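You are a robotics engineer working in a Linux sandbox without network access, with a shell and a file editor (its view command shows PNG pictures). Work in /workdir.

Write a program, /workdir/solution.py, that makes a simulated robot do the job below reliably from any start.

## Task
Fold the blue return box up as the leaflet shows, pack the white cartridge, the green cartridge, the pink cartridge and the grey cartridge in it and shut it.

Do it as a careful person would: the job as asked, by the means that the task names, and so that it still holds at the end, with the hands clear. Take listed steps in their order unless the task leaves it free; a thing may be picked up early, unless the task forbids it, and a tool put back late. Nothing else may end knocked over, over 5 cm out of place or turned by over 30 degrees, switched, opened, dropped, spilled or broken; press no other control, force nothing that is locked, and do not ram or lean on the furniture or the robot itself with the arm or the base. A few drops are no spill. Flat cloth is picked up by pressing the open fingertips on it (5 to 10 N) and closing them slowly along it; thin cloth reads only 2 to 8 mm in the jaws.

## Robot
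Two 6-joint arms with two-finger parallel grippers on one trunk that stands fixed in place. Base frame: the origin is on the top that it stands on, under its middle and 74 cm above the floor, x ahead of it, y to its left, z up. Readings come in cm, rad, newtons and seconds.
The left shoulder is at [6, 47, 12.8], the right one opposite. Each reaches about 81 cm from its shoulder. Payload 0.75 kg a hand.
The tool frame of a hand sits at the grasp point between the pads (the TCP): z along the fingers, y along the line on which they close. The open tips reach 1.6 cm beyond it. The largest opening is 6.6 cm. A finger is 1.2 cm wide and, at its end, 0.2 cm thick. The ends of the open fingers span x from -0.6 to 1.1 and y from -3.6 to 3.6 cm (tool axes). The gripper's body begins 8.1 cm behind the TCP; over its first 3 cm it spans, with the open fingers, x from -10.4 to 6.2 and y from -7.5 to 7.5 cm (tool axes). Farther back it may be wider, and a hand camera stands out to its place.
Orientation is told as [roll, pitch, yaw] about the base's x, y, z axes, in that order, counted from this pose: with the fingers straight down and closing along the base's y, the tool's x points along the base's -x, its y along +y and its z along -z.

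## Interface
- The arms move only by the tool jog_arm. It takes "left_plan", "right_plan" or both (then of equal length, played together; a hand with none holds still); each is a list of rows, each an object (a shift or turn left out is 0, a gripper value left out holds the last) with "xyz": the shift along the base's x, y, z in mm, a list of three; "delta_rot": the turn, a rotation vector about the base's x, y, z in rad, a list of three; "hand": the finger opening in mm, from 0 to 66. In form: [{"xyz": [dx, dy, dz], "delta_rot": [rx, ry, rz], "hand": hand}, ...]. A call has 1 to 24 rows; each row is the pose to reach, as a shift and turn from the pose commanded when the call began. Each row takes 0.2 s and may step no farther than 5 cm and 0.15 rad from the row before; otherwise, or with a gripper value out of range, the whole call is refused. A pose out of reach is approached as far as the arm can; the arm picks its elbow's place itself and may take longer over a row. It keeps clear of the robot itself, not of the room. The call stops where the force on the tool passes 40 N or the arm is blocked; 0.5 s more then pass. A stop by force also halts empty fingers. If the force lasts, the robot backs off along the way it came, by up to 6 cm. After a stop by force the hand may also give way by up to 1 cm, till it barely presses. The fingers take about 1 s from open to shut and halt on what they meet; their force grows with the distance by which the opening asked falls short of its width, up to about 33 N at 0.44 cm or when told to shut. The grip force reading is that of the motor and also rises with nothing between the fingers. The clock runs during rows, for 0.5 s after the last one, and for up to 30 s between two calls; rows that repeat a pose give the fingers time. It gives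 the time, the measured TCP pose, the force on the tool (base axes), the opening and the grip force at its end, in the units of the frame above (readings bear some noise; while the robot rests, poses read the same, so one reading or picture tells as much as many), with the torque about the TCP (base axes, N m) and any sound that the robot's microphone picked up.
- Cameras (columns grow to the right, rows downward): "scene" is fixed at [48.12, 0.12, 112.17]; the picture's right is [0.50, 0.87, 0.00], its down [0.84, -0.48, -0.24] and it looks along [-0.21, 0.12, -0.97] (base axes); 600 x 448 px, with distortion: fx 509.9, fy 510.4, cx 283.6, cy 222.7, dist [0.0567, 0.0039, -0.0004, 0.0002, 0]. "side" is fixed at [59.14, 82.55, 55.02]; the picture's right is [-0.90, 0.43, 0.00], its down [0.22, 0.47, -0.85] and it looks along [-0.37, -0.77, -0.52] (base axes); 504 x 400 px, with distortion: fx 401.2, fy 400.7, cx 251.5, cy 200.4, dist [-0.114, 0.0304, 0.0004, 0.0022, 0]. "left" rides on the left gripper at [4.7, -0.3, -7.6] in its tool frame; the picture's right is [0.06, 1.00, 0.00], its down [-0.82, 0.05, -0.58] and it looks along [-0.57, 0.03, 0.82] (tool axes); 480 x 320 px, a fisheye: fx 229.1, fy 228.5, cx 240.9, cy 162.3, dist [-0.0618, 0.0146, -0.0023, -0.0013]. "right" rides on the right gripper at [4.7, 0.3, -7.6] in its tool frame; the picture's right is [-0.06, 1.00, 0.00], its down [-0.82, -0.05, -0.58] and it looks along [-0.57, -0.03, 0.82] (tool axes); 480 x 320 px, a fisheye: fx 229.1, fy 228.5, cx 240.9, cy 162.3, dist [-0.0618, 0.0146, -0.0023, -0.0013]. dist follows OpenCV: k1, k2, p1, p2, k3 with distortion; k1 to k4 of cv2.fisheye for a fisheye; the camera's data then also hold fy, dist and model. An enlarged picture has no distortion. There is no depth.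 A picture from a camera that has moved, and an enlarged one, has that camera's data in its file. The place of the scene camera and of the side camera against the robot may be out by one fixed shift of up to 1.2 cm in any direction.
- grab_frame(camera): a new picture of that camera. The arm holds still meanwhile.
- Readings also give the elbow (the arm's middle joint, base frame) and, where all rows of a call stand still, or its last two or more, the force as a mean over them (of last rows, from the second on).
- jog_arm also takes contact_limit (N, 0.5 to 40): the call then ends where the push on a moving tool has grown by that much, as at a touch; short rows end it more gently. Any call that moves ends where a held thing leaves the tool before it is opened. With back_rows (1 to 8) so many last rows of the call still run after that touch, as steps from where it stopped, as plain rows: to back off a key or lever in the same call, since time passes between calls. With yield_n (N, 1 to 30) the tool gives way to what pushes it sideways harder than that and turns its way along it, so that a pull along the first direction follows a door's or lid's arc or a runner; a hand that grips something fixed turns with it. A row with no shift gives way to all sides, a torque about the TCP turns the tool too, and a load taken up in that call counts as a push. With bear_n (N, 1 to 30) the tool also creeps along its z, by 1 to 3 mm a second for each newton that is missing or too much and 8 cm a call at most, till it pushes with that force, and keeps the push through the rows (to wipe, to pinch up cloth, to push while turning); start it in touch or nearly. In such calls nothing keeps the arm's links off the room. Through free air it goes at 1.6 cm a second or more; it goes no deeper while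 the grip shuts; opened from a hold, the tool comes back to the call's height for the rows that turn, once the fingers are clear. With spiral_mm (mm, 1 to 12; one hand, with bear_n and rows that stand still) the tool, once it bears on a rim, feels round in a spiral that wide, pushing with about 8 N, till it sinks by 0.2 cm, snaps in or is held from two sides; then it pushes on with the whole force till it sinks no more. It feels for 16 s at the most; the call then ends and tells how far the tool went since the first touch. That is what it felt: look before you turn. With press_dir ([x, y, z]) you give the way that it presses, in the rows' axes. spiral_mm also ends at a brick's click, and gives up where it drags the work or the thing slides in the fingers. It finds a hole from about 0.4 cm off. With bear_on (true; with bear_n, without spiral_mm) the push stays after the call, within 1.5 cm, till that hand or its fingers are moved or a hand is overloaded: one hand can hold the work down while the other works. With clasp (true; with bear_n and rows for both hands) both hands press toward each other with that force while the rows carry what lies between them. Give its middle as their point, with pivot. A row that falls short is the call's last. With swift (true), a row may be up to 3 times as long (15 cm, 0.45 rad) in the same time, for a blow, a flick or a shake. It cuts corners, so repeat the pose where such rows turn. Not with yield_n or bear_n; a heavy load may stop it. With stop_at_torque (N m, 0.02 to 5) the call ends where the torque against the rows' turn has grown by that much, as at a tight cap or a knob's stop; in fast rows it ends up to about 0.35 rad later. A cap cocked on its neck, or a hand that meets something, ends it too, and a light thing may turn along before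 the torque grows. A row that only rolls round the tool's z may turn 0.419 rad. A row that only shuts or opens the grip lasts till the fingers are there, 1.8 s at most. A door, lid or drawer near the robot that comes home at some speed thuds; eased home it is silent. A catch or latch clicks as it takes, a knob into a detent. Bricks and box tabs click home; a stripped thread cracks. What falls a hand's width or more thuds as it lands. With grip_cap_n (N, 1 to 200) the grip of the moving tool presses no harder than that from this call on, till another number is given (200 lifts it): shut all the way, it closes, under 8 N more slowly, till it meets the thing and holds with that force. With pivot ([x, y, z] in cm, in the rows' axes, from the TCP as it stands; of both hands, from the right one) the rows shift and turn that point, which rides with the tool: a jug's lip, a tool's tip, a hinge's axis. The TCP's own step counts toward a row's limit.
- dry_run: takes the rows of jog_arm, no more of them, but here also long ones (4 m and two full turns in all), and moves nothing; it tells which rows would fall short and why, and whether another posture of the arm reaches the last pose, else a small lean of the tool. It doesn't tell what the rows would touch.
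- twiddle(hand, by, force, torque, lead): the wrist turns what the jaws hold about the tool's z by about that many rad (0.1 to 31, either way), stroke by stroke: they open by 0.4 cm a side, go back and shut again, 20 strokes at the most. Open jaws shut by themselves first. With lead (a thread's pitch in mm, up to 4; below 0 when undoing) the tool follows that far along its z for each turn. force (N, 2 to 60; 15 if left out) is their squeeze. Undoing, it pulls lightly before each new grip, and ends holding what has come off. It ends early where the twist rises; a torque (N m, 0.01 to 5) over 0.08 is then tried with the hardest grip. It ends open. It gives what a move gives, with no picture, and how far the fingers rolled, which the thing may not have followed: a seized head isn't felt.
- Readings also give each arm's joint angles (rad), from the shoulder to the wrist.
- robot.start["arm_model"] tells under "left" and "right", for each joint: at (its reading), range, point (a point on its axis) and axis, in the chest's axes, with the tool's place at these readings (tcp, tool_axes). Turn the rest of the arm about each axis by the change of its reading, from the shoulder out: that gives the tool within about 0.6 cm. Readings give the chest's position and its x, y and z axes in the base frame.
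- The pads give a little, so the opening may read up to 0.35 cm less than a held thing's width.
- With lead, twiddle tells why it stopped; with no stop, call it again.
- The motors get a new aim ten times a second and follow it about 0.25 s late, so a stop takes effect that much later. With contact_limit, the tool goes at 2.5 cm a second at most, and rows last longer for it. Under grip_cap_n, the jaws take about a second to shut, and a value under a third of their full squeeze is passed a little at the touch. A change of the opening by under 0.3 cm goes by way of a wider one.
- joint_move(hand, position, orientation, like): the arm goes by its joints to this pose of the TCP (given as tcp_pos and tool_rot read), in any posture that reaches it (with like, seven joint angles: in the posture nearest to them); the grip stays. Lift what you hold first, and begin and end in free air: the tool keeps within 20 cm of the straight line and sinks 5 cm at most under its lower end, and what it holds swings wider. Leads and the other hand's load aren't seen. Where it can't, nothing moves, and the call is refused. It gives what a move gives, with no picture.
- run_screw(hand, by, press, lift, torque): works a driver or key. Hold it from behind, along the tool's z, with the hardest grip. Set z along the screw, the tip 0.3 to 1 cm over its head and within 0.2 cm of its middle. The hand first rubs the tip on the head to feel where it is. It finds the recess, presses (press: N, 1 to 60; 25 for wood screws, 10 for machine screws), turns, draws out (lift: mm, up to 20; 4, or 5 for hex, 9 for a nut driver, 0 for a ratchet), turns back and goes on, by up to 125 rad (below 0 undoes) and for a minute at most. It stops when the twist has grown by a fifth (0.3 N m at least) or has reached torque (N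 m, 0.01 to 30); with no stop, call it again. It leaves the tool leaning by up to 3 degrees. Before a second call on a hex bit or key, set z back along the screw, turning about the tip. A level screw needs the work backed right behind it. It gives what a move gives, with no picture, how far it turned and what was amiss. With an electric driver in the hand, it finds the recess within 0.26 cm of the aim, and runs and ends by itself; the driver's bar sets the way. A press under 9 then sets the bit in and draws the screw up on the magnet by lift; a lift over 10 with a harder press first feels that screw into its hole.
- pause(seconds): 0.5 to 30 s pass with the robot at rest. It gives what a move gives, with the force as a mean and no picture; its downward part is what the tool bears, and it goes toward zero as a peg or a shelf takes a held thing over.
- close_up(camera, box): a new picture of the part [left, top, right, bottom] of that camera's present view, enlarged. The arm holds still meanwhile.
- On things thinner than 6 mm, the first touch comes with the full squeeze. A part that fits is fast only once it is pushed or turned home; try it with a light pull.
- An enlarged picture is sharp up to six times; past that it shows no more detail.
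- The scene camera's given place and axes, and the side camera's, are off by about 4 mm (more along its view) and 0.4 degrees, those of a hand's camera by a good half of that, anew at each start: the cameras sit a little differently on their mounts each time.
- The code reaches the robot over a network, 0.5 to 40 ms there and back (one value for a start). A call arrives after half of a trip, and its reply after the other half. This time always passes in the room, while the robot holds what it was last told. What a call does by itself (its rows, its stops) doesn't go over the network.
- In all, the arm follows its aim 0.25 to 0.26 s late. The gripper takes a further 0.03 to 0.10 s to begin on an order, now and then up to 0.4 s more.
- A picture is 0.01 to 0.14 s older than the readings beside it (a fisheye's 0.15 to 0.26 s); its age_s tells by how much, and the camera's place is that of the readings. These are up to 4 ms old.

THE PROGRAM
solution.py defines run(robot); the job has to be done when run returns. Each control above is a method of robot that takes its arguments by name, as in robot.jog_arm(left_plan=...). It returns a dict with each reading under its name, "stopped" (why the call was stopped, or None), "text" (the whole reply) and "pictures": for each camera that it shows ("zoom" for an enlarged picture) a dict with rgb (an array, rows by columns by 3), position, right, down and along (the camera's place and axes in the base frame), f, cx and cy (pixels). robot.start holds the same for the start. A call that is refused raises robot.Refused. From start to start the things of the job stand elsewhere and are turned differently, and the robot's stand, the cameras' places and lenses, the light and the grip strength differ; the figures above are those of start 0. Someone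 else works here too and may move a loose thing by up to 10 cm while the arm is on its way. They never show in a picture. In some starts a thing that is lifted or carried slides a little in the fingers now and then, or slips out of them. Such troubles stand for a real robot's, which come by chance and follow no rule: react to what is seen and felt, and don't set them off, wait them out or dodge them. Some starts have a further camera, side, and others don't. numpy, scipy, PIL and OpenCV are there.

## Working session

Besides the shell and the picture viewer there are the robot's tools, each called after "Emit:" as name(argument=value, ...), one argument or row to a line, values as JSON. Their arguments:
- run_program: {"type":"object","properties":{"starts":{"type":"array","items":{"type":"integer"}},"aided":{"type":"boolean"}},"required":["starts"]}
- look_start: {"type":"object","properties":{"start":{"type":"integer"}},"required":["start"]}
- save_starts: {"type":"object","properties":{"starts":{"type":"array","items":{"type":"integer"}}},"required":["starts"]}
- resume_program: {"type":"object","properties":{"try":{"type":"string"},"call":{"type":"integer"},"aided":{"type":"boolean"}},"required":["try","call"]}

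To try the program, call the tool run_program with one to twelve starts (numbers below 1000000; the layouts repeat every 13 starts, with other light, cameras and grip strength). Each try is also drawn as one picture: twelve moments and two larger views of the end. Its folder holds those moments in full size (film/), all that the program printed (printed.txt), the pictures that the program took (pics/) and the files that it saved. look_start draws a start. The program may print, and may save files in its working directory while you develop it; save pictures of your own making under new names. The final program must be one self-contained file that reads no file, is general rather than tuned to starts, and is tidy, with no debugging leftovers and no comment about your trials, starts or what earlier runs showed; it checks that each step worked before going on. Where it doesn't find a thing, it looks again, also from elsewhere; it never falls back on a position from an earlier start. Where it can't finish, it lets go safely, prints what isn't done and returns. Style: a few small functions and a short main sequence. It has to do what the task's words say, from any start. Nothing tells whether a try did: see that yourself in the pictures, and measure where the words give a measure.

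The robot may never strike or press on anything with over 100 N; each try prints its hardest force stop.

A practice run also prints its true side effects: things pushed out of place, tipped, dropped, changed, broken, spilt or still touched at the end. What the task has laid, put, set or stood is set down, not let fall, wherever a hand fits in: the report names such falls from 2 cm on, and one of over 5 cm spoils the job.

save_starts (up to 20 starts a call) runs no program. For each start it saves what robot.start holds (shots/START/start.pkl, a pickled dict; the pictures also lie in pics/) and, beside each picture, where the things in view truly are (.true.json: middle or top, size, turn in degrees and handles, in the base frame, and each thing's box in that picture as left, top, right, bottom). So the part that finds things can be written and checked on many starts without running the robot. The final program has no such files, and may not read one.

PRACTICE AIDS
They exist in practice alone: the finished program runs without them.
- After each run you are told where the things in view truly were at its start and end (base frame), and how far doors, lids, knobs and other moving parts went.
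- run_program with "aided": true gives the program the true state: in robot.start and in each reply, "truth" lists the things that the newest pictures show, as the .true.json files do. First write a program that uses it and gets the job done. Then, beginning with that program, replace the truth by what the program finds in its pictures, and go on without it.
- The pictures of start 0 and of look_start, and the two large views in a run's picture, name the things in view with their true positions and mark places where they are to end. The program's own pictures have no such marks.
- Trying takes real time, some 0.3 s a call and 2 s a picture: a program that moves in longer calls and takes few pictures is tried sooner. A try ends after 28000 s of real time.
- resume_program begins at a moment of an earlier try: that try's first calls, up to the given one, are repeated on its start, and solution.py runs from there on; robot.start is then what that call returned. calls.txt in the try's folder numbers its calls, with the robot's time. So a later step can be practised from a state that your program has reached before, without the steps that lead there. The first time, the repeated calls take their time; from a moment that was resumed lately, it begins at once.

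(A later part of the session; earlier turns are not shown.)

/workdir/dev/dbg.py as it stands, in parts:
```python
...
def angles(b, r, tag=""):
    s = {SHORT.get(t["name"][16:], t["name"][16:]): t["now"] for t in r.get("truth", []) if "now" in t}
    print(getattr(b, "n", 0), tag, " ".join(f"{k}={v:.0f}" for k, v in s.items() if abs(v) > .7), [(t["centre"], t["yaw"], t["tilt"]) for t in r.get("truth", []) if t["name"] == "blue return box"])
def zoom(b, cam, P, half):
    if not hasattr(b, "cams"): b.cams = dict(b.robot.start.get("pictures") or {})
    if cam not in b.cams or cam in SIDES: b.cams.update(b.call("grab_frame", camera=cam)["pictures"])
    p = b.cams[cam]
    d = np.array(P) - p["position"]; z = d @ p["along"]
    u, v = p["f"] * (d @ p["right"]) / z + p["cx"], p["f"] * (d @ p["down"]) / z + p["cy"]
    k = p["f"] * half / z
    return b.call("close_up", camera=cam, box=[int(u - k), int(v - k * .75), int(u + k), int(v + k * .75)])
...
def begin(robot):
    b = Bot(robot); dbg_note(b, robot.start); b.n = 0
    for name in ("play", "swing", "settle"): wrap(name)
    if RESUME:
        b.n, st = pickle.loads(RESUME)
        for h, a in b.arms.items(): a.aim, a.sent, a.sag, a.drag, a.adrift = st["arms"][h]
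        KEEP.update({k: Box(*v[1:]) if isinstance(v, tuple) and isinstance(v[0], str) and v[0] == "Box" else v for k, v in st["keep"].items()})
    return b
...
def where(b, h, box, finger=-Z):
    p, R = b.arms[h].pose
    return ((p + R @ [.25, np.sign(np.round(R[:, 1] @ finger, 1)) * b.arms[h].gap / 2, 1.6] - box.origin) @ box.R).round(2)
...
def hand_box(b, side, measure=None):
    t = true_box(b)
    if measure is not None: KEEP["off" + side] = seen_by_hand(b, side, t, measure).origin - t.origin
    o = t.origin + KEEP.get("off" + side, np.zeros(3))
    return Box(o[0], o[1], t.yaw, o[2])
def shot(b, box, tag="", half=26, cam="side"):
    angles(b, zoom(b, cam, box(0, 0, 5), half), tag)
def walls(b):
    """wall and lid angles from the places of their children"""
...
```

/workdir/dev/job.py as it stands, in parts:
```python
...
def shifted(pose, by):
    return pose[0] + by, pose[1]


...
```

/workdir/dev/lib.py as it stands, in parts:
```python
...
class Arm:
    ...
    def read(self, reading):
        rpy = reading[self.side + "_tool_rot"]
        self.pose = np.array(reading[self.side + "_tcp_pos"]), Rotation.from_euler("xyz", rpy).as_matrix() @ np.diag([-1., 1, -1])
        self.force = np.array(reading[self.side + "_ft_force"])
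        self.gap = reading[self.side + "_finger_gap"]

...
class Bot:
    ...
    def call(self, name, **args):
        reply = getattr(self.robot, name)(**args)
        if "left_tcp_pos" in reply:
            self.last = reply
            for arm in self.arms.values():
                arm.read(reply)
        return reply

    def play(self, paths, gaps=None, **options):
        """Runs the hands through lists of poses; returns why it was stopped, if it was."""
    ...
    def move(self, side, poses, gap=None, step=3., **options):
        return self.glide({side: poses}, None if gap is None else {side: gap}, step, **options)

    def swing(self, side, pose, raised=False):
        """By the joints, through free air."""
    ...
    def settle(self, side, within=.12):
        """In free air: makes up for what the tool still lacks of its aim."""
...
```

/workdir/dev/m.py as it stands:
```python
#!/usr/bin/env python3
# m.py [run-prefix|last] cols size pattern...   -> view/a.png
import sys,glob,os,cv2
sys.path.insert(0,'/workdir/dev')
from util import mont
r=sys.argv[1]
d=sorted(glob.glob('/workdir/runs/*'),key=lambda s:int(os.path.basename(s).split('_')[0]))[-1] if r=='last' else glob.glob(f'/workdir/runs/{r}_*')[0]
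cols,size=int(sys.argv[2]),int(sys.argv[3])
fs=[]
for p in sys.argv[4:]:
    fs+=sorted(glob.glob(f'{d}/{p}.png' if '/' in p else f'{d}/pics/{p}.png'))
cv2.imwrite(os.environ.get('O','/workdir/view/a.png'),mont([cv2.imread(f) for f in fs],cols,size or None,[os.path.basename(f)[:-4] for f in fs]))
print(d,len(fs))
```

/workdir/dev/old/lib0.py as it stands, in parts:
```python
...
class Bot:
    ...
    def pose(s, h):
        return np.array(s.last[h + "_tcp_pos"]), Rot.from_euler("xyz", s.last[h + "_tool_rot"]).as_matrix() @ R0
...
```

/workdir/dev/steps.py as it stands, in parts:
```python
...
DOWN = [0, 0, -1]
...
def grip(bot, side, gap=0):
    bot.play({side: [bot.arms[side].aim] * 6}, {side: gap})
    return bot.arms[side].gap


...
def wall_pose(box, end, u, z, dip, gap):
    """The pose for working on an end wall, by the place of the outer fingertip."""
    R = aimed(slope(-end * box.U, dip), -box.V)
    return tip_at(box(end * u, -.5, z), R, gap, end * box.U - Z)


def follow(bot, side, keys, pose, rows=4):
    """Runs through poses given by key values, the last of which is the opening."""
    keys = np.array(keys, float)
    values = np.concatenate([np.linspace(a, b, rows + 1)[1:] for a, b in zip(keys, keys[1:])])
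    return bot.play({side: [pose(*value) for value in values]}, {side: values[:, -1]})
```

```bash
cd /workdir/dev; cat dbg.py mk.sh z.sh; for f in e25 e33 e34 e35 e36; do echo "# $f"; cat $f.py; done
```

```text
import pickle
np.set_printoptions(precision=2, suppress=True, linewidth=200)
rv = rot
_call = Bot.call
def dbg_call(s, name, **kw):
    r = _call(s, name, **kw); s.n = getattr(s, "n", 0) + 1
    dbg_note(s, r)
    if r.get("stopped"): print("STOP", s.n, r["stopped"])
    for l in r.get("text", "").split("\n"):
        if "reach" in l or "short" in l or "sound" in l or "heard" in l: print("  !", s.n, l[:200])
    return r
def dbg_note(s, r):
    if not hasattr(s, "truth"): s.truth = {}
    for t in r.get("truth") or []: s.truth[t["name"].replace("blue return box ", "").replace("blue return ", "")] = t
Bot.call = dbg_call
def show(b, h, tag=""):
    a = b.arms[h]
    print(getattr(b, "n", 0), tag, h, "p", a.pose[0], "err", a.pose[0] - a.aim[0], "F", a.force, "gap", a.gap, "t", round(b.last["t"]))
def tipped(tip, R, off=(0, 0, 1.6)):
    return np.array(tip, float) - R @ np.array(off, float), R
def boxframe(b):
    t = b.truth["box"]; c = np.array(t["centre"]); c[2] = 0; a = np.radians(t["yaw"])
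    U = np.array([np.cos(a), np.sin(a), 0]); V = np.cross(Z, U)
    return (lambda u, v, z: c + u * U + v * V + z * Z), U, V
SHORT = {"front wall": "F", "back wall": "B", "left outer wall": "o-", "left wall top": "t-", "left inner wall": "i-", "right outer wall": "o+", "right wall top": "t+", "right inner wall": "i+",
         "left front ear": "fe-", "right front ear": "fe+", "left back ear": "be-", "right back ear": "be+"}
def angles(b, r, tag=""):
    s = {SHORT.get(t["name"][16:], t["name"][16:]): t["now"] for t in r.get("truth", []) if "now" in t}
    print(getattr(b, "n", 0), tag, " ".join(f"{k}={v:.0f}" for k, v in s.items() if abs(v) > .7), [(t["centre"], t["yaw"], t["tilt"]) for t in r.get("truth", []) if t["name"] == "blue return box"])
def zoom(b, cam, P, half):
    if not hasattr(b, "cams"): b.cams = dict(b.robot.start.get("pictures") or {})
    if cam not in b.cams or cam in SIDES: b.cams.update(b.call("grab_frame", camera=cam)["pictures"])
    p = b.cams[cam]
    d = np.array(P) - p["position"]; z = d @ p["along"]
    u, v = p["f"] * (d @ p["right"]) / z + p["cx"], p["f"] * (d @ p["down"]) / z + p["cy"]
    k = p["f"] * half / z
    return b.call("close_up", camera=cam, box=[int(u - k), int(v - k * .75), int(u + k), int(v + k * .75)])
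STATES = {}
KEEP = {}
def snap(s):
    STATES[s.n] = {"arms": {h: (a.aim, a.sent, a.sag.copy(), a.drag.copy(), a.adrift) for h, a in s.arms.items()}, "keep": {k: (("Box", *v.origin[:2], v.yaw, v.origin[2]) if isinstance(v, Box) else v) for k, v in KEEP.items()}}
    pickle.dump(STATES, open("state.pkl", "wb"))
def wrap(name):
    f = getattr(Bot, name)
    def g(s, *a, **k):
        r = f(s, *a, **k); snap(s); return r
    setattr(Bot, name, g)
def begin(robot):
    b = Bot(robot); dbg_note(b, robot.start); b.n = 0
    for name in ("play", "swing", "settle"): wrap(name)
    if RESUME:
        b.n, st = pickle.loads(RESUME)
        for h, a in b.arms.items(): a.aim, a.sent, a.sag, a.drag, a.adrift = st["arms"][h]
        KEEP.update({k: Box(*v[1:]) if isinstance(v, tuple) and isinstance(v[0], str) and v[0] == "Box" else v for k, v in st["keep"].items()})
    return b
_play = Bot.play
VERBOSE = [False]
def dbg_play(s, paths, gaps=None, **kw):
    r = _play(s, paths, gaps, **kw)
    if VERBOSE[0]:
        for h in paths:
            a = s.arms[h]; print("   ", s.n, h[0], "err", a.pose[0] - paths[h][-1][0], np.degrees(rotvec(a.pose[1] @ paths[h][-1][1].T)).round(1), "sag", a.sag[:3].round(1), "F", a.force.round())
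    return r
Bot.play = dbg_play
def true_box(b):
    angles(b, b.call("grab_frame", camera="scene")); t = b.truth["box"]
    return Box(*t["centre"][:2], np.radians(t["yaw"]))
def where(b, h, box, finger=-Z):
    p, R = b.arms[h].pose
    return ((p + R @ [.25, np.sign(np.round(R[:, 1] @ finger, 1)) * b.arms[h].gap / 2, 1.6] - box.origin) @ box.R).round(2)
def peek(b, h, tag="", box=None):
    angles(b, b.call("grab_frame", camera=h), tag + ("" if box is None else f" {where(b, h, box)} F{b.arms[h].force}"))
def hand_box(b, side, measure=None):
    t = true_box(b)
    if measure is not None: KEEP["off" + side] = seen_by_hand(b, side, t, measure).origin - t.origin
    o = t.origin + KEEP.get("off" + side, np.zeros(3))
    return Box(o[0], o[1], t.yaw, o[2])
def shot(b, box, tag="", half=26, cam="side"):
    angles(b, zoom(b, cam, box(0, 0, 5), half), tag)
def walls(b):
    """wall and lid angles from the places of their children"""
    b.truth = {}; r = b.call("grab_frame", camera="scene"); T = dict(b.truth)
    if "side" in b.robot.start["pictures"] or True:
        try: b.call("grab_frame", camera="side")
        except Exception: pass
    T.update(b.truth); b.truth = T; t = T["box"]; box = Box(*t["centre"][:2], np.radians(t["yaw"])); out = []
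    for n, a in T.items():
        if "centre" in a and "now" in a:
            q = (np.array(a["centre"]) - box.origin) @ box.R; k = SHORT.get(n, n)
            if "ear" in n or "wing" in n or n in ("front wall", "back wall", "lid"):
                w = -1 if "front" in n else 1
                out.append(f"{k}={a['now']:.0f}@{np.degrees(np.arctan2(q[2] - .15, w * q[1] - 6.65)):.0f}")
            elif abs(a["now"]) > 1: out.append(f"{k}={a['now']:.0f}")
    print(b.n, "WALLS", " ".join(out), t["centre"], t["yaw"], t["tilt"])
    return box
#!/bin/bash
# [R=run:call] mk.sh a b ...
cd /workdir/dev; cat lib.py $(for a in "$@"; do echo $a.py; done) > ../solution.py
if grep -q "def begin" ../solution.py; then python3 - <<'P' >> ../solution.py
import os,glob,pickle
r=os.environ.get('R')
if r:
    run,call=r.split(':'); d=glob.glob(f'/workdir/runs/{run}_*')[0]; S=pickle.load(open(d+'/state.pkl','rb')); k=max(k for k in S if k<=int(call))
    print('RESUME =',pickle.dumps((int(call),S[k])))
else: print('RESUME = None')
P
fi
python3 -m py_compile ../solution.py
#!/bin/bash
# z.sh N cols size : montage of last N zoom pictures of the last run
cd /workdir; d=$(ls -d runs/* | tail -1); dev/m.py last $2 $3 $(ls $d/pics | grep "${4:-zoom}.png" | tail -$1 | sed 's/.png//')
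# e25
def wall_up(b, wall):
    arm = b.arms[L]; box = hand_box(b, L); U, V = box.U, box.V
    R = aimed(slope(-U, 33) + (wall < 0) * .15 * wall * V, wall * V); v = wall * 9.4
    b.swing(L, tip_at(box(19, v, 12), R, OPEN), True)
    b.move(L, [tip_at(box(18, v, 3), R, OPEN)], gap=OPEN); b.settle(L)
    box = hand_box(b, L, PANELS if wall > 0 else None)
    pry(b, L, box(16.83, v, 0), -U, R); peek(b, L, "pried", box)
    b.move(L, [shifted(arm.aim, 5 * U + .5 * Z)], step=1)
    box = hand_box(b, L); U, V = box.U, box.V
    G = ear_grip(box, wall, 0); R = G[1]; tip = G[0] + 1.6 * R[:, 2]
    T = lambda du, z, g: tip_at(tip * [1, 1, 0] + du * U + (z + box.origin[2]) * Z, R, g)
    b.move(L, [T(8, 2, 4)], gap=4); b.move(L, [T(7, .9, 4)]); b.settle(L)
    b.move(L, [T(.6, .8, 4)], step=.8)
    b.play({L: line(arm.aim, G, rows=6) + [G] * 2}, {L: np.r_[np.linspace(3.4, 0, 6), 0, 0]}); peek(b, L, "grip", box); print(arm.gap)
    b.play({L: [ear_grip(box, wall, t) for t in range(5, 156, 5)]}); show(b, L)
    if wall < 0:
        b.play({L: [arm.aim] * 8}, bear_n=18, press_dir=DOWN); show(b, L)
    walls(b)
    b.play({L: [ear_grip(box, wall, t) for t in range(150, 89, -5)]})
    b.play({L: [arm.aim] * 3}, {L: 3})
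    b.move(L, [shifted(arm.aim, 7 * U + 3 * Z), shifted(arm.aim, 10 * U + 8 * Z)]); walls(b)
def hold_front(b):
    box = hand_box(b, Rt); arm = b.arms[Rt]
    G = box(-4, -6.65, 4), aimed(-Z, -box.U)
    b.move(Rt, [shifted(arm.aim, 12 * Z), backed(G, 9), backed(G, 5)], gap=5); b.settle(Rt)
    b.move(Rt, [G], step=1); print(grip(b, Rt)); walls(b)
def raise_end(b, side, end):
    box = hand_box(b, side); U, V = end * box.U, box.V; arm = b.arms[side]
    R = aimed(slope(-U, 33), -V); W = lambda *a: wall_pose(box, end, *a)
    b.swing(side, tip_at(box(end * 25, 0, 12), R, OPEN))
    b.move(side, [tip_at(box(end * 25, 0, 3), R, OPEN)], gap=OPEN); b.settle(side)
    pry(b, side, box(end * 24.05, 0, 0), -U, R); peek(b, side, "pried", box)
    b.move(side, [shifted(arm.aim, 6 * U + .5 * Z)], step=1)
    box = hand_box(b, side)
    b.move(side, [W(26, 3, 36, 6.6)], gap=6.6); b.move(side, [W(25.5, 1.1, 36, 6.6)]); b.settle(side)
    arc = lambda a: (10.8 + 8.2 * np.cos(np.radians(a)), .15 + 8.2 * np.sin(np.radians(a)), 36, 6.6)
    follow(b, side, [(25.5, 1.1, 36, 6.6), (22, .9, 36, 6.6), arc(5), arc(30), arc(55), arc(75), arc(92)], W); walls(b)
    follow(b, side, [arc(92), arc(65), (20, 4, 36, 6.6), (24, 5, 36, 6.6)], W); walls(b)
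def run(robot):
    b = begin(robot)
    square_up(b, true_box(b))
    wall_up(b, 1)
    wall_up(b, -1)
    hold_front(b)
    box = hand_box(b, L)
    b.move(L, [tip_at(box(20, -10, 7), aimed(slope(-box.U, 38), Z))], gap=0); b.settle(L)
    push_ears(b, L, box, 1); b.move(L, [shifted(b.arms[L].aim, 9 * Z + 4 * box.U)]); walls(b)
    raise_end(b, L, 1)
    box = true_box(b); p, R = b.arms[Rt].aim; Q = rot(Z * (np.pi / 2 - box.yaw))
    b.glide({Rt: [(np.array([27, 0, .3]) + Q @ (p - box.origin), Q @ R)], L: [shifted(b.arms[L].aim, 17 * Y + 4 * Z)]}, step=1); walls(b)
    grip(b, Rt, 4); b.move(Rt, [shifted(b.arms[Rt].aim, 8 * Z), shifted(b.arms[Rt].aim, 10 * Z - 20 * Y)]); walls(b)
# e33
def hold_front(b, side, end):
    box = hand_box(b, side); arm = b.arms[side]
    G = box(end * 3, -6.65, 4), aimed(-Z, end * box.U)
    b.move(side, [shifted(arm.aim, 10 * Z)]); b.swing(side, backed(G, 11))
    b.move(side, [backed(G, 5)], gap=5); b.settle(side)
    b.move(side, [G], step=1); print(grip(b, side)); walls(b)
def on_ears(box, v, z):
    R = aimed(slope(box.U, 12), Z)
    return box(-11.7, v, z) - R @ [1.2, 0, -.9], R
def run(robot):
    b = bot = begin(robot); arm = b.arms[L]; right = b.arms[Rt]
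    hold_front(b, L, 1)
    box = hand_box(b, Rt)
    b.swing(Rt, tip_at(box(-20, -10, 9), aimed(slope(box.U, 38), Z)), True)
    b.move(Rt, [tip_at(box(-20, -10, 5), aimed(slope(box.U, 38), Z))], gap=0); b.settle(Rt)
    push_ears(b, Rt, box, -1); walls(b)
    box = hand_box(b, Rt)
    b.move(Rt, [shifted(on_ears(box, 2, 9), -7 * box.U), on_ears(box, 3.3, 9)], gap=6); b.settle(Rt); shot(b, box, "over")
    press(b, {Rt: on_ears(box, 3.3, 7.7)}, 2); shot(b, box, "on"); show(b, Rt)
    b.play({Rt: line(right.aim, shifted(right.aim, -3.3 * box.V - .5 * Z), step=.4)}, bear_n=3, press_dir=DOWN); shot(b, box, "drag"); show(b, Rt)
    b.play({Rt: [right.aim] * 5}, bear_n=6, press_dir=DOWN, bear_on=True); walls(b)
    grip(b, L, 4); b.move(L, [shifted(arm.aim, 12 * Z)]); walls(b); shot(b, box, "free")
# e34
def run(robot):
    b = bot = begin(robot); arm = b.arms[L]; right = b.arms[Rt]
    box = hand_box(b, Rt)
    b.play({Rt: line(right.aim, shifted(right.aim, -1.8 * box.V - .4 * Z), step=.3)}, bear_n=3, press_dir=DOWN); show(b, Rt); walls(b)
    b.play({Rt: [right.aim] * 6}, bear_n=7, press_dir=DOWN, bear_on=True); walls(b)
    grip(b, L, 4); b.move(L, [shifted(arm.aim, 12 * Z)]); walls(b); shot(b, box, "free"); zoom(b, Rt, box(-11, 0, 5), 9)
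    box = hand_box(b, L); U, V = box.U, box.V
    W = lambda *a: wall_pose(box, 1, *a)
    def look(tag):
        r = b.call("grab_frame", camera="side")
        angles(b, r, f"{tag} A{where(b, L, box, -box.U)} F{arm.force} g{arm.gap} {b.last['left_finger_force']}")
    b.swing(L, W(27, 12, 35, 1)); b.move(L, [W(26, 3.5, 35, 1)], gap=1); b.settle(L); shot(b, box, "ready")
# e35
def run(robot):
    b = bot = begin(robot); arm = b.arms[L]; right = b.arms[Rt]
    box = hand_box(b, L); U, V = box.U, box.V
    W = lambda *a: wall_pose(box, 1, *a)
    def look(tag):
        r = b.call("grab_frame", camera="side")
        angles(b, r, f"{tag} A{where(b, L, box, -box.U)} F{arm.force} g{arm.gap} {b.last['left_finger_force']}")
    b.swing(L, W(27, 12, 35, 1)); b.move(L, [W(26, 3.6, 35, 1)], gap=1); b.settle(L); shot(b, box, "ready")
    follow(b, L, [(26, 3.6, 35, 1), (20, 3.7, 35, 1.2), (17.9, 3.8, 35, 4.3), (14, 3.9, 35, 5.5), (11.5, 3.7, 35, 5.5)], W); look("35")
    last = (11.5, 3.7, 35, 5.5)
    for k in ((11.4, 3.7, 55, 4.6), (11.7, 4.5, 75, 4.0), (11.8, 4.3, 85, 3.7), (11.8, 3.5, 90, 3.4), (11.7, 2.5, 90, 3), (11.5, 2, 90, 2.3), (11.2, 2, 90, 1.4)):
        follow(b, L, [last, k], W, 4); last = k; look(str(k))
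        if arm.pose[0][2] - arm.aim[0][2] > 1.3: break
    else:
        grip(b, L); look("shut")
    walls(b); shot(b, box)
# e36
def run(robot):
    b = bot = begin(robot); arm = b.arms[L]; right = b.arms[Rt]
    box = hand_box(b, L); U, V = box.U, box.V
    def look(tag):
        r = b.call("grab_frame", camera="side")
        angles(b, r, f"{tag} A{where(b, L, box, Z)} F{arm.force}")
    for wall, R in ((-1, aimed(-Z, -V)), (1, aimed(slope(V, 55), -V))):
        T = lambda u, v, z=3.3: tip_at(box(u, wall * v, z), R)
        b.move(L, [T(14.5, 2.2, 12), T(14.5, 2.2, 8)], gap=0); b.settle(L)
        b.move(L, [T(14.5, 2.2), T(10.5, 2.4), T(8.3, 3.3), T(7, 4.4)], step=1); look("4.4")
        b.move(L, [T(6.7, 5.)], step=.5); look("5")
        b.move(L, [T(6.7, 5.4)], step=.5); look("5.4"); shot(b, box, half=16)
        b.move(L, [T(7.5, 3.5), T(10, 2), T(12.5, 1.5), T(12.5, 1.5, 10)], step=1.5); walls(b)
```

```bash
cd /workdir; cat dev/model.py; tail -15 runs/047_start0/calls.txt
```

```text
CARD = 0.3
def box_panels():
    """name -> (parent, point on the crease, direction away from the crease, outline), all in the flat blank."""
    notch = [(1.1, -13.03), (.78, -12.25), (0, -11.93), (-.78, -12.25), (-1.1, -13.03)]
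    def mirrored(half): return half + [(-u, v) for u, v in reversed(half)]
    panels = {
        "base": (None, (0, 0), (1, 0), mirrored([(10.8, -6.65), (10.8, 6.65)])),
        "front": ("base", (0, -6.65), (0, -1), [(-10.6, -13.03), (-10.6, -6.65), (10.6, -6.65), (10.6, -13.03)] + notch),
        "back": ("base", (0, 6.65), (0, 1), mirrored([(10.6, 6.65), (10.6, 13.03)])),
        "lid": ("back", (0, 13.03), (0, 1), mirrored([(9.85, 13.03), (9.85, 26.05)])),
        "tuck": ("lid", (0, 26.0), (0, 1), mirrored([(9.45, 26.), (9.4, 30.), (8.85, 31.25), (7.5, 31.8)]))}
    ear = [(10.47, 7.), (16.45, 7.), (16.83, 7.35), (16.83, 11.2), (14.37, 12.56), (10.47, 12.84)]
    wing = [(9.73, 13.27), (10.7, 13.4), (11.6, 13.8), (12.95, 15.), (14.15, 16.8), (15.2, 18.8), (15.2, 23.5), (9.73, 25.4)]
    for s, k in ((1, "+"), (-1, "-")):
        for name, parent, u, outline in (
                ("outer", "base", 10.8, [(10.8, -6.83), (17.2, -6.83), (17.2, 6.83), (10.8, 6.83)]),
                ("top", "outer" + k, 17.13, [(17.13, -6.4), (17.77, -6.4), (17.77, 6.4), (17.13, 6.4)]),
                ("inner", "top" + k, 17.77, [(17.77, -6.4), (24.05, -6.1), (24.05, 6.1), (17.77, 6.4)]),
                ("back ear", "back", 10.47, ear),
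                ("front ear", "front", 10.47, [(u, -v) for u, v in ear]),
                ("wing", "lid", 9.73, wing)):
            panels[name + k] = (parent, (s * u, 0), (s, 0), [(s * a, b) for a, b in outline])
    return panels
PANELS = box_panels()
def panel_frames(angles):
    """name -> (R, t) that takes a point of the flat blank to its place in the box's frame (angles in degrees)."""
    out = {"base": (np.eye(3), np.zeros(3))}
    for name, (parent, at, away, _) in PANELS.items():
        if parent:
            R, t = out[parent]; c = np.array([*at, CARD / 2])
            Q = rot(np.cross([*away, 0], Z) * np.radians(angles.get(name, 0)))
            out[name] = (R @ Q, t + R @ (c - Q @ c))
    return out
def project(pic, X):
    d = np.asarray(X, float) - pic["position"]
    x, y, z = d @ pic["right"], d @ pic["down"], d @ pic["along"]
    if pic.get("model") == "fisheye":
        r = np.hypot(x, y) + 1e-9; t = np.arctan2(r, z); k = pic["dist"]
        t = t * (1 + k[0] * t**2 + k[1] * t**4 + k[2] * t**6 + k[3] * t**8)
        a, b = x / r * t, y / r * t
    else:
        z = np.maximum(z, 1e-3); a, b = x / z, y / z
        if "dist" in pic:
            k1, k2, p1, p2, k3 = pic["dist"]; r2 = a * a + b * b; s = 1 + r2 * (k1 + r2 * (k2 + r2 * k3))
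            a, b = a * s + 2 * p1 * a * b + p2 * (r2 + 2 * a * a), b * s + p1 * (r2 + 2 * b * b) + 2 * p2 * a * b
    return np.stack([pic["f"] * a + pic["cx"], pic.get("fy", pic["f"]) * b + pic["cy"]], -1)
def sample(img, uv):
    uv = np.asarray(uv, np.float32); flat = uv.reshape(-1, uv.shape[-2], 2) if uv.ndim > 2 else uv[None]
    out = cv2.remap(img, flat[..., 0], flat[..., 1], cv2.INTER_LINEAR)
    return out.reshape(uv.shape[:-1] + img.shape[2:])
def blueness(rgb):
    rgb = rgb.astype(np.float32)
    return (rgb[..., 2] - rgb[..., 0]) / (rgb[..., 2] + rgb[..., 0] + 12)
def place(pose):
    x, y, a = pose
    return rot(Z * a), np.array([x, y, 0.])
def outline_points(names, spacing=.5):
    """Points on the free edges of the flat blank's panels and their outward normals."""
    polys = {n: np.array(p[3], np.float32) for n, p in PANELS.items()}
    P, N = [], []
    for n in names:
        poly = polys[n]; sign = np.sign(cv2.contourArea(poly, True))
        for a, b in zip(poly, np.roll(poly, -1, 0)):
            L = np.linalg.norm(b - a); out = sign * np.array([b[1] - a[1], a[0] - b[0]]) / L
            for t in (np.arange(max(1, int(L / spacing))) + .5) / max(1, int(L / spacing)):
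                p = a + t * (b - a)
                if all(cv2.pointPolygonTest(o, tuple(map(float, p + .6 * out)), False) < 0 for o in polys.values()):
                    P.append([*p, CARD]); N.append([*out, 0])
    return np.array(P), np.array(N)
def find_edges(pic, X, N, reach):
    """Where the blue ends on the table, searched across the projected points: pixels, normals, which were found."""
    uv = project(pic, X); t = project(pic, X + .05 * np.cross(Z, N)) - uv
    n = np.stack([t[:, 1], -t[:, 0]], 1); n /= np.linalg.norm(n, axis=1, keepdims=True) + 1e-9
    n *= np.sign(((project(pic, X + .05 * N) - uv) * n).sum(1))[:, None]
    s = np.arange(-reach - 3, reach + 3.01, .5)
    line = sample(pic["rgb"].astype(np.float32), uv[:, None] + s[None, :, None] * n[:, None])
    blue = blueness(line); diff = line[..., 2] - line[..., 0]; bright = line[..., 0]
    step = (blue[:, :-12] > .22) & (blue[:, 12:] < .1) & (bright[:, 12:] > bright[:, :-12] + 10)
    drop = (diff[:, 4:-8] - diff[:, 8:-4]) * step * (1 - .3 * np.abs(s[6:-6]) / reach)
    k = drop.argmax(1); i = np.arange(len(k)); found = drop[i, k] > 8
    w = np.maximum(drop - .5 * drop[i, k][:, None], 0) * (np.abs(np.arange(drop.shape[1]) - k[:, None]) < 5)
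    at = (w * s[6:-6]).sum(1) / (w.sum(1) + 1e-9)
    return uv + at[:, None] * n, n, found
def fit_outline(pics, world, x0, P, N, reaches, prior=None):
    """Adjusts x so that the outline, placed by world(x) -> (R, t), lies on the blue's edge."""
    x = np.array(x0, float); share = 0
    for reach in reaches:
        R, t = world(x); seen = [find_edges(p, P @ R.T + t, N @ R.T, reach) for p in pics]
        def res(y):
            R, t = world(y)
            r = [((project(p, P[ok] @ R.T + t) - e[ok]) * n[ok]).sum(1) for p, (e, n, ok) in zip(pics, seen)]
            return np.concatenate(r + ([] if prior is None else [(y - x0) / prior]))
        if sum(ok.sum() for _, _, ok in seen) < 12: return x, 0
        sol = least_squares(res, x, loss="cauchy", f_scale=max(.7, reach / 6), max_nfev=15); x = sol.x
        share = (np.abs(sol.fun) < 1.2).sum()
    return x, share
def find_blank(pic):
    """The flat blank's (x, y, yaw) from a picture of the whole table."""
    cell = .5; xs = np.arange(-30, 75, cell); ys = np.arange(-60, 60, cell)
    grid = np.stack([*np.meshgrid(xs, ys, indexing="ij"), np.full((len(xs), len(ys)), CARD)], -1)
    rgb = sample(pic["rgb"], project(pic, grid)); blue = blueness(rgb)
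    top = np.where(blue > .25, 1, np.where(rgb[..., 0] > 90, -1, -.1)).astype(np.float32)
    best = (-1e9,)
    for yaw in np.radians(np.arange(0, 360, 4)):
        mask = np.zeros((141, 141), np.float32)
        for *_, poly in PANELS.values():
            cv2.fillPoly(mask, [np.round((np.array(poly) @ rot(Z * yaw)[:2, :2].T / cell + 70)[:, ::-1]).astype(np.int32)], 1)
        score = cv2.matchTemplate(top, 2 * mask - cv2.dilate(mask, np.ones((9, 9))), cv2.TM_CCORR)
        i, j = np.unravel_index(score.argmax(), score.shape)
        best = max(best, (score[i, j] / mask.sum(), xs[i + 70], ys[j + 70], yaw))
    return fit_outline([pic], place, best[1:], *outline_points(PANELS), (8, 4, 3)) + (best[0],)
200 244.9 s jog_arm
201 245.8 s jog_arm
202 246.8 s jog_arm
203 247.7 s jog_arm
204 248.6 s jog_arm
205 252.2 s jog_arm
206 252.2 s grab_frame
207 253.2 s jog_arm
208 253.2 s grab_frame
209 253.9 s jog_arm
210 253.9 s grab_frame
211 254.0 s close_up
212 256.7 s jog_arm
213 256.8 s grab_frame
214 256.8 s grab_frame
```

```bash
cd /workdir; cat > dev/e37.py <<'E'
def run(robot):
    b = bot = begin(robot); arm = b.arms[L]; right = b.arms[Rt]
    box = hand_box(b, L); U, V = box.U, box.V
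    W = lambda *a: wall_pose(box, 1, *a)
    def look(tag):
        r = b.call("grab_frame", camera="side")
        angles(b, r, f"{tag} A{where(b, L, box, -box.U)} F{arm.force} g{arm.gap} {b.last['left_finger_force']}")
    b.move(L, [shifted(arm.aim, -1.5 * V), shifted(arm.aim, -2.5 * V + 6 * Z), shifted(arm.aim, -2.5 * V + 10 * Z)], step=1.5); walls(b)
    b.swing(L, W(27, 12, 35, 1)); b.move(L, [W(26, 3.6, 35, 1)], gap=1); b.settle(L); shot(b, box, "ready")
    follow(b, L, [(26, 3.6, 35, 1), (20, 3.7, 35, 1.2), (17.9, 3.8, 35, 4.3), (14, 3.9, 35, 5.5), (11.5, 3.7, 35, 5.5)], W); look("35")
    last = (11.5, 3.7, 35, 5.5)
    for k in ((11.4, 3.7, 55, 4.6), (11.9, 4.5, 75, 4.2), (12., 4.3, 85, 3.9), (12, 3.5, 90, 3.6), (11.8, 2.5, 90, 3), (11.5, 2, 90, 2.3), (11.2, 2, 90, 1.4)):
        follow(b, L, [last, k], W, 4); last = k; look(str(k))
        if arm.pose[0][2] - arm.aim[0][2] > 1.3: break
    else:
        grip(b, L); look("shut")
    walls(b); shot(b, box)
E
R=047:210 dev/mk.sh model job steps dbg e37
```

```text
(no output)
```

Emit:
resume_program(
  try="runs/047_start0",
  call=210,
  aided=true,
)

```text
start 0: the program ran to its end; ended at 282 s after 32 calls; force stops 0; side effects: filter box right side is still touched; filter box right inner is still touched; filter box left front ear is still touched; filter box left back ear is still touched; picture: runs/048_start0/film.png
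truly, at the start (base frame, cm): blue return box middle [26.3, -10.1, 0.2], turned 69.0 degrees; white cartridge middle [33.4, 44.7, 1.5], turned 168.0 degrees; blue return box inside top [26.0, -9.9, 0.3], turned 69.0 degrees; green cartridge middle [31.7, 38.2, 1.5], turned 162.0 degrees; pink cartridge middle [30.0, 31.8, 1.5], turned 168.0 degrees; grey cartridge middle [28.3, 25.3, 1.5], turned 162.0 degrees; blue return box left front ear middle [30.5, -26.1, 0.2], turned to -0.0 degrees (shut 90.0, open 0.0); small filter tray middle [30.8, 35.0, 0.6], turned 165.0 degrees; blue return box left inner wall middle [18.9, -29.6, 0.2], turned to 0.0 degrees (shut 90.0, open 0.0); blue return box left wall top middle [20.1, -26.4, 0.2], turned to 0.0 degrees (shut 90.0, open 0.0); blue return box left outer wall middle [21.3, -23.2, 0.2], turned to 0.0 degrees (shut 90.0, open 0.0); blue return box front wall middle [35.5, -13.6, 0.2], turned to 0.0 degrees (shut 90.0, open 0.0); blue return box left back ear middle [12.5, -19.2, 0.2], turned to 0.0 degrees (shut 90.0, open 0.0); blue return box right inner wall middle [33.8, 9.5, 0.2], turned to 0.0 degrees (shut 90.0, open 0.0)
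truly, at the end (base frame, cm): blue return box middle [32.3, 3.8, 0.2], turned 92.0 degrees; white cartridge middle [33.4, 44.7, 1.5], turned 168.0 degrees; blue return box inside top [31.9, 3.8, 0.3], turned 92.0 degrees; green cartridge middle [31.7, 38.3, 1.5], turned 162.0 degrees; pink cartridge middle [30.0, 31.8, 1.5], turned 168.0 degrees; grey cartridge middle [28.3, 25.3, 1.5], turned 162.0 degrees; blue return box right inner wall middle [32.0, 14.0, 3.6], turned to 110.5 degrees (shut 90.0, open 0.0); blue return box right outer wall middle [32.0, 14.6, 3.3], turned to 90.0 degrees (shut 90.0, open 0.0); blue return box right front ear middle [35.7, 14.4, 3.2], turned to 89.6 degrees (shut 90.0, open 0.0); blue return box right wall top middle [32.0, 14.3, 6.6], turned to 69.6 degrees (shut 90.0, open 0.0); blue return box left back ear middle [28.9, -7.2, 3.1], turned to 81.2 degrees (shut 90.0, open 0.0); blue return box left front ear middle [36.8, -8.2, 3.2], turned to 57.5 degrees (shut 90.0, open 0.0); blue return box left outer wall middle [32.7, -10.2, 0.2], turned to 0.6 degrees (shut 90.0, open 0.0); blue return box left lid wing middle [26.1, -8.4, 13.1], turned to -1.5 degrees (shut 90.0, open 0.0); blue return box left wall top middle [32.8, -13.7, 0.2], turned to -0.1 degrees (shut 90.0, open 0.0); blue return box front wall middle [39.0, 4.0, 3.3], turned to 88.7 degrees (shut 90.0, open 0.0)
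truly, parts that move: blue return box left front ear turns from 90 (shut) to 0 (open) degrees: -0 at the start, -0 to 65.9 on the way, 57.5 at the end; blue return box left inner wall turns from 90 (shut) to 0 (open) degrees: 0 at the start, 0 to 0.1 on the way, 0.1 at the end; blue return box left wall top turns from 90 (shut) to 0 (open) degrees: 0 at the start, -0.1 to 0 on the way, -0.1 at the end; blue return box left outer wall turns from 90 (shut) to 0 (open) degrees: 0 at the start, 0 to 0.9 on the way, 0.6 at the end; blue return box front wall turns from 90 (shut) to 0 (open) degrees: 0 at the start, 0 to 88.7 on the way, 88.7 at the end; blue return box left back ear turns from 90 (shut) to 0 (open) degrees: 0 at the start, 0 to 89 on the way, 81.2 at the end; blue return box right inner wall turns from 90 (shut) to 0 (open) degrees: 0 at the start, 0 to 110.5 on the way, 110.5 at the end; blue return box left lid wing turns from 90 (shut) to 0 (open) degrees: -1.4 at the start, -1.5 to -1.4 on the way, -1.5 at the end
211  be+=172 be-=84 fe-=59 B=90 o-=1 left lid wing=-1 fe+=94 o+=19 right lid wing=1 [([32.2, 3.7, 0.2], 91.0, 0)]
214 WALLS be-=84@135 fe-=59@128 right lid wing=1@90 lid=-0@90 left lid wing=-1@90 be+=92@135 B=90@91 [32.2, 3.7, 0.2] 91.0 0
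221 ready be-=84 fe-=59 i+=14 o-=1 left lid wing=-1 t+=15 B=90 [([32.2, 3.7, 0.2], 91.0, 0)]
223 35 A[ 8.56 -0.59  8.28] F[-8.3  8.5  4.5] g5.45 0.1 t+=37 o+=90 i+=29 fe+=94 be-=84 be+=93 fe-=59 left lid wing=-1 right lid wing=1 [([32.2, 3.7, 0.2], 91.0, 0)]
225 (11.4, 3.7, 55, 4.6) A[ 7.69 -0.5   6.41] F[-6.2  7.7  3.8] g4.64 0.6 t+=69 o+=90 i+=36 fe+=94 be-=84 be+=92 fe-=59 left lid wing=-1 [([32.2, 3.7, 0.2], 91.0, 0)]
227 (11.9, 4.5, 75, 4.2) A[ 7.82 -0.66  5.63] F[-9.5  8.5  0.8] g4.2 0.3 t+=86 i+=32 o+=88 fe+=94 be-=84 be+=92 fe-=59 left lid wing=-1 right lid wing=1 [([32.2, 3.7, 0.2], 91.0, 0)]
229 (12.0, 4.3, 85, 3.9) A[ 7.98 -0.61  4.76] F[-7.5  8.2  0.9] g3.98 1.1 t+=98 i+=34 o+=88 fe+=90 be-=84 be+=90 fe-=59 left lid wing=-1 [([32.2, 3.7, 0.2], 91.0, 0)]
231 (12, 3.5, 90, 3.6) A[ 8.27 -0.57  3.51] F[-6.   8.4 -0.4] g3.62 1.2 i+=50 t+=98 o+=89 fe+=90 be+=90 be-=84 fe-=58 left lid wing=-1 [([32.2, 3.7, 0.2], 91.0, 0)]
233 (11.8, 2.5, 90, 3) A[ 8.83 -0.38  2.38] F[ 1.5 -4.4  6.5] g3.06 0.8 o+=89 i+=63 fe+=90 t+=98 be+=90 be-=83 fe-=57 left lid wing=-1 [([32.1, 3.8, 0.2], 92.0, 0)]
235 (11.5, 2, 90, 2.3) A[ 9.08 -0.34  2.18] F[ 2.5 -5.6 15. ] g2.41 8.9 i+=65 o+=89 fe+=90 t+=96 be+=90 be-=79 fe-=55 left lid wing=-1 [([32.1, 4.0, 0.2], 92.0, 0)]
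237 (11.2, 2, 90, 1.4) A[ 9.8  -0.5   2.24] F[ 4.6 -6.9  5.4] g1.59 15.3 i+=98 o+=90 fe+=90 t+=73 be+=90 be-=79 fe-=56 left lid wing=-1 [([32.2, 4.0, 0.2], 92.0, 0)]
239 shut A[10.39 -0.66  2.22] F[ 5.2 -6.6  3.2] g0.85 21.9 i+=110 o+=90 fe+=90 t+=70 be+=90 be-=81 fe-=58 left lid wing=-2 [([32.3, 3.8, 0.2], 92.0, 0)]
241 WALLS i+=110 o+=90 fe+=90@133 t+=70 be+=90@137 be-=81@134 fe-=58@130 left lid wing=-2@90 [32.3, 3.8, 0.2] 92.0 0
242  i+=110 o+=90 fe+=90 t+=70 be-=81 fe-=58 left lid wing=-2 F=89 [([32.3, 3.8, 0.2], 92.0, 0)]
```

```bash
cd /workdir; cat > dev/e38.py <<'E'
def run(robot):
    b = bot = begin(robot); arm = b.arms[L]; right = b.arms[Rt]
    print(robot.start["text"][:1500])
    box = hand_box(b, L); U, V = box.U, box.V
    def look(tag):
        r = b.call("grab_frame", camera="side")
        angles(b, r, f"{tag} A{where(b, L, box, -box.U)} F{arm.force} g{arm.gap} {b.last['left_finger_force']}")
    zoom(b, L, box(10.4, 0, 3), 7)
    b.play({L: [arm.aim] * 6}, bear_n=10, press_dir=DOWN); look("bear"); print(b.last["text"][:300])
    for g in (1.0, 1.3, 1.8, 2.5):
        b.play({L: [arm.aim] * 4}, {L: g}); look(f"g{g}")
    zoom(b, L, box(10.4, 0, 3), 7); shot(b, box, half=16)
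E
R=048:239 dev/mk.sh model job steps dbg e38
```

```text
(no output)
```

Emit:
resume_program(
  try="runs/048_start0",
  call=238,
  aided=true,
)

```text
start 0: the program crashed; ended at 282 s after 3 calls; force stops 0; side effects: filter box right side is still touched; filter box right inner is still touched; filter box left front ear is still touched; filter box left back ear is still touched; picture: runs/049_start0/film.png
truly, at the start (base frame, cm): blue return box middle [26.3, -10.1, 0.2], turned 69.0 degrees; white cartridge middle [33.4, 44.7, 1.5], turned 168.0 degrees; blue return box inside top [26.0, -9.9, 0.3], turned 69.0 degrees; green cartridge middle [31.7, 38.2, 1.5], turned 162.0 degrees; pink cartridge middle [30.0, 31.8, 1.5], turned 168.0 degrees; grey cartridge middle [28.3, 25.3, 1.5], turned 162.0 degrees; blue return box left front ear middle [30.5, -26.1, 0.2], turned to -0.0 degrees (shut 90.0, open 0.0); small filter tray middle [30.8, 35.0, 0.6], turned 165.0 degrees; blue return box left inner wall middle [18.9, -29.6, 0.2], turned to 0.0 degrees (shut 90.0, open 0.0); blue return box left wall top middle [20.1, -26.4, 0.2], turned to 0.0 degrees (shut 90.0, open 0.0); blue return box left outer wall middle [21.3, -23.2, 0.2], turned to 0.0 degrees (shut 90.0, open 0.0); blue return box front wall middle [35.5, -13.6, 0.2], turned to 0.0 degrees (shut 90.0, open 0.0); blue return box left back ear middle [12.5, -19.2, 0.2], turned to 0.0 degrees (shut 90.0, open 0.0); blue return box right inner wall middle [33.8, 9.5, 0.2], turned to 0.0 degrees (shut 90.0, open 0.0)
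truly, at the end (base frame, cm): blue return box middle [32.3, 3.8, 0.2], turned 92.0 degrees; white cartridge middle [33.4, 44.7, 1.5], turned 168.0 degrees; blue return box inside top [31.9, 3.8, 0.3], turned 92.0 degrees; green cartridge middle [31.7, 38.3, 1.5], turned 162.0 degrees; pink cartridge middle [30.0, 31.8, 1.5], turned 168.0 degrees; grey cartridge middle [28.3, 25.3, 1.5], turned 162.0 degrees; blue return box right inner wall middle [32.0, 14.0, 3.6], turned to 110.5 degrees (shut 90.0, open 0.0); blue return box right outer wall middle [32.0, 14.6, 3.3], turned to 90.0 degrees (shut 90.0, open 0.0); blue return box right front ear middle [35.7, 14.4, 3.2], turned to 89.6 degrees (shut 90.0, open 0.0); blue return box right wall top middle [32.0, 14.3, 6.6], turned to 69.6 degrees (shut 90.0, open 0.0); blue return box right back ear middle [28.4, 14.2, 3.1], turned to 89.6 degrees (shut 90.0, open 0.0); blue return box left back ear middle [28.9, -7.2, 3.1], turned to 81.2 degrees (shut 90.0, open 0.0); blue return box left front ear middle [36.8, -8.2, 3.2], turned to 57.5 degrees (shut 90.0, open 0.0); blue return box left outer wall middle [32.7, -10.2, 0.2], turned to 0.6 degrees (shut 90.0, open 0.0); blue return box left lid wing middle [26.1, -8.4, 13.1], turned to -1.5 degrees (shut 90.0, open 0.0); blue return box left wall top middle [32.8, -13.7, 0.2], turned to -0.1 degrees (shut 90.0, open 0.0)
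truly, parts that move: blue return box left front ear turns from 90 (shut) to 0 (open) degrees: -0 at the start, -0 to 59.2 on the way, 57.5 at the end; blue return box left inner wall turns from 90 (shut) to 0 (open) degrees: 0 at the start, 0 to 0.1 on the way, 0.1 at the end; blue return box left wall top turns from 90 (shut) to 0 (open) degrees: 0 at the start, -0.1 to 0 on the way, -0.1 at the end; blue return box left outer wall turns from 90 (shut) to 0 (open) degrees: 0 at the start, 0 to 0.8 on the way, 0.6 at the end; blue return box front wall turns from 90 (shut) to 0 (open) degrees: 0 at the start, 0 to 0 on the way, 0 at the end; blue return box left back ear turns from 90 (shut) to 0 (open) degrees: 0 at the start, 0 to 84.5 on the way, 81.2 at the end; blue return box right inner wall turns from 90 (shut) to 0 (open) degrees: 0 at the start, 0 to 110.5 on the way, 110.5 at the end; blue return box right back ear turns from 90 (shut) to 0 (open) degrees: 172 at the start, 89.6 to 172 on the way, 89.6 at the end
t: 281.8
left_tcp_pos: [33.09, 14.41, 3.53]
left_tool_rot: [0.005, -0.007, 0.015]
left_ft_force: [3.9, -6.0, 2.7]
left_mean force: [4.67, -6.02, 3.65]
left_wrist_torque: [0.27, 0.29, -0.09]
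left_finger_gap: 0.83
left_finger_force: 21.7
left_joint angles: [0.881, 0.372, 0.0, 1.726, -0.01, 1.044, 0.902]
left_elbow: [16.59, 34.19, 38.63]
right_tcp_pos: [33.42, -6.83, 7.65]
right_tool_rot: [-0.052, -1.396, 1.588]
right_ft_force: [-1.0, -1.2, 12.3]
right_mean force: [-0.94, -0.96, 11.93]
right_still pressing with: 7
right_wrist_torque: [-0.25, 0.13, -0.06]
right_finger_gap: 6.0
right_finger_force: 0.1
right_joint angles: [0.654, 0.459, 0.0, 2.157, -1.03, -1.087, 0.442]
right_elbow: [20.76, -35.78, 36.94]
left joints allow a turn about the tool's z of: [3.84, -2.094]
chest position: [-0.03, 0.0, 12.82]
chest axes: [[1.0, 0.0, 0.0001], [0.0, 1.0, 0.0], [-0.0001, 0.0, 1.0]]
240  i+=110 o+=90 fe+=90 t+=70 be+=90 be-=81 fe-=58 left lid wing=-2 [([32.3, 3.8, 0.2], 92.0, 0)]
Traceback (most recent call last):
  File "solution.py", line 554, in run
    zoom(b, L, box(10.4, 0, 3), 7)
    ~~~~^^^^^^^^^^^^^^^^^^^^^^^^^^
  File "solution.py", line 488, in zoom
    return b.call("close_up", camera=cam, box=[int(u - k), int(v - k * .75), int(u + k), int(v + k * .75)])
           ~~~~~~^^^^^^^^^^^^^^^^^^^^^^^^^^^^^^^^^^^^^^^^^^^^^^^^^^^^^^^^^^^^^^^^^^^^^^^^^^^^^^^^^^^^^^^^^^
  File "solution.py", line 457, in dbg_call
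    r = _call(s, name, **kw); s.n = getattr(s, "n", 0) + 1
  File "solution.py", line 130, in call
    reply = getattr(self.robot, name)(**args)
Refused: -16 is not a number from 0 to 320
```

```bash
cd /workdir; python3 - <<'E'
s=open('dev/dbg.py').read()
s=s.replace('''    return b.call("close_up", camera=cam, box=[int(u - k), int(v - k * .75), int(u + k), int(v + k * .75)])''','''    H, W = p["rgb"].shape[:2]; k = min(k, W / 2 - 1, H / 1.5 - 1); u = np.clip(u, k, W - k); v = np.clip(v, k * .75, H - k * .75)
    return b.call("close_up", camera=cam, box=[int(u - k), int(v - k * .75), int(u + k), int(v + k * .75)])''')
open('dev/dbg.py','w').write(s)
E
sed -i '/robot.start\["text"\]/d' dev/e38.py
R=048:239 dev/mk.sh model job steps dbg e38
```

```text
(no output)
```

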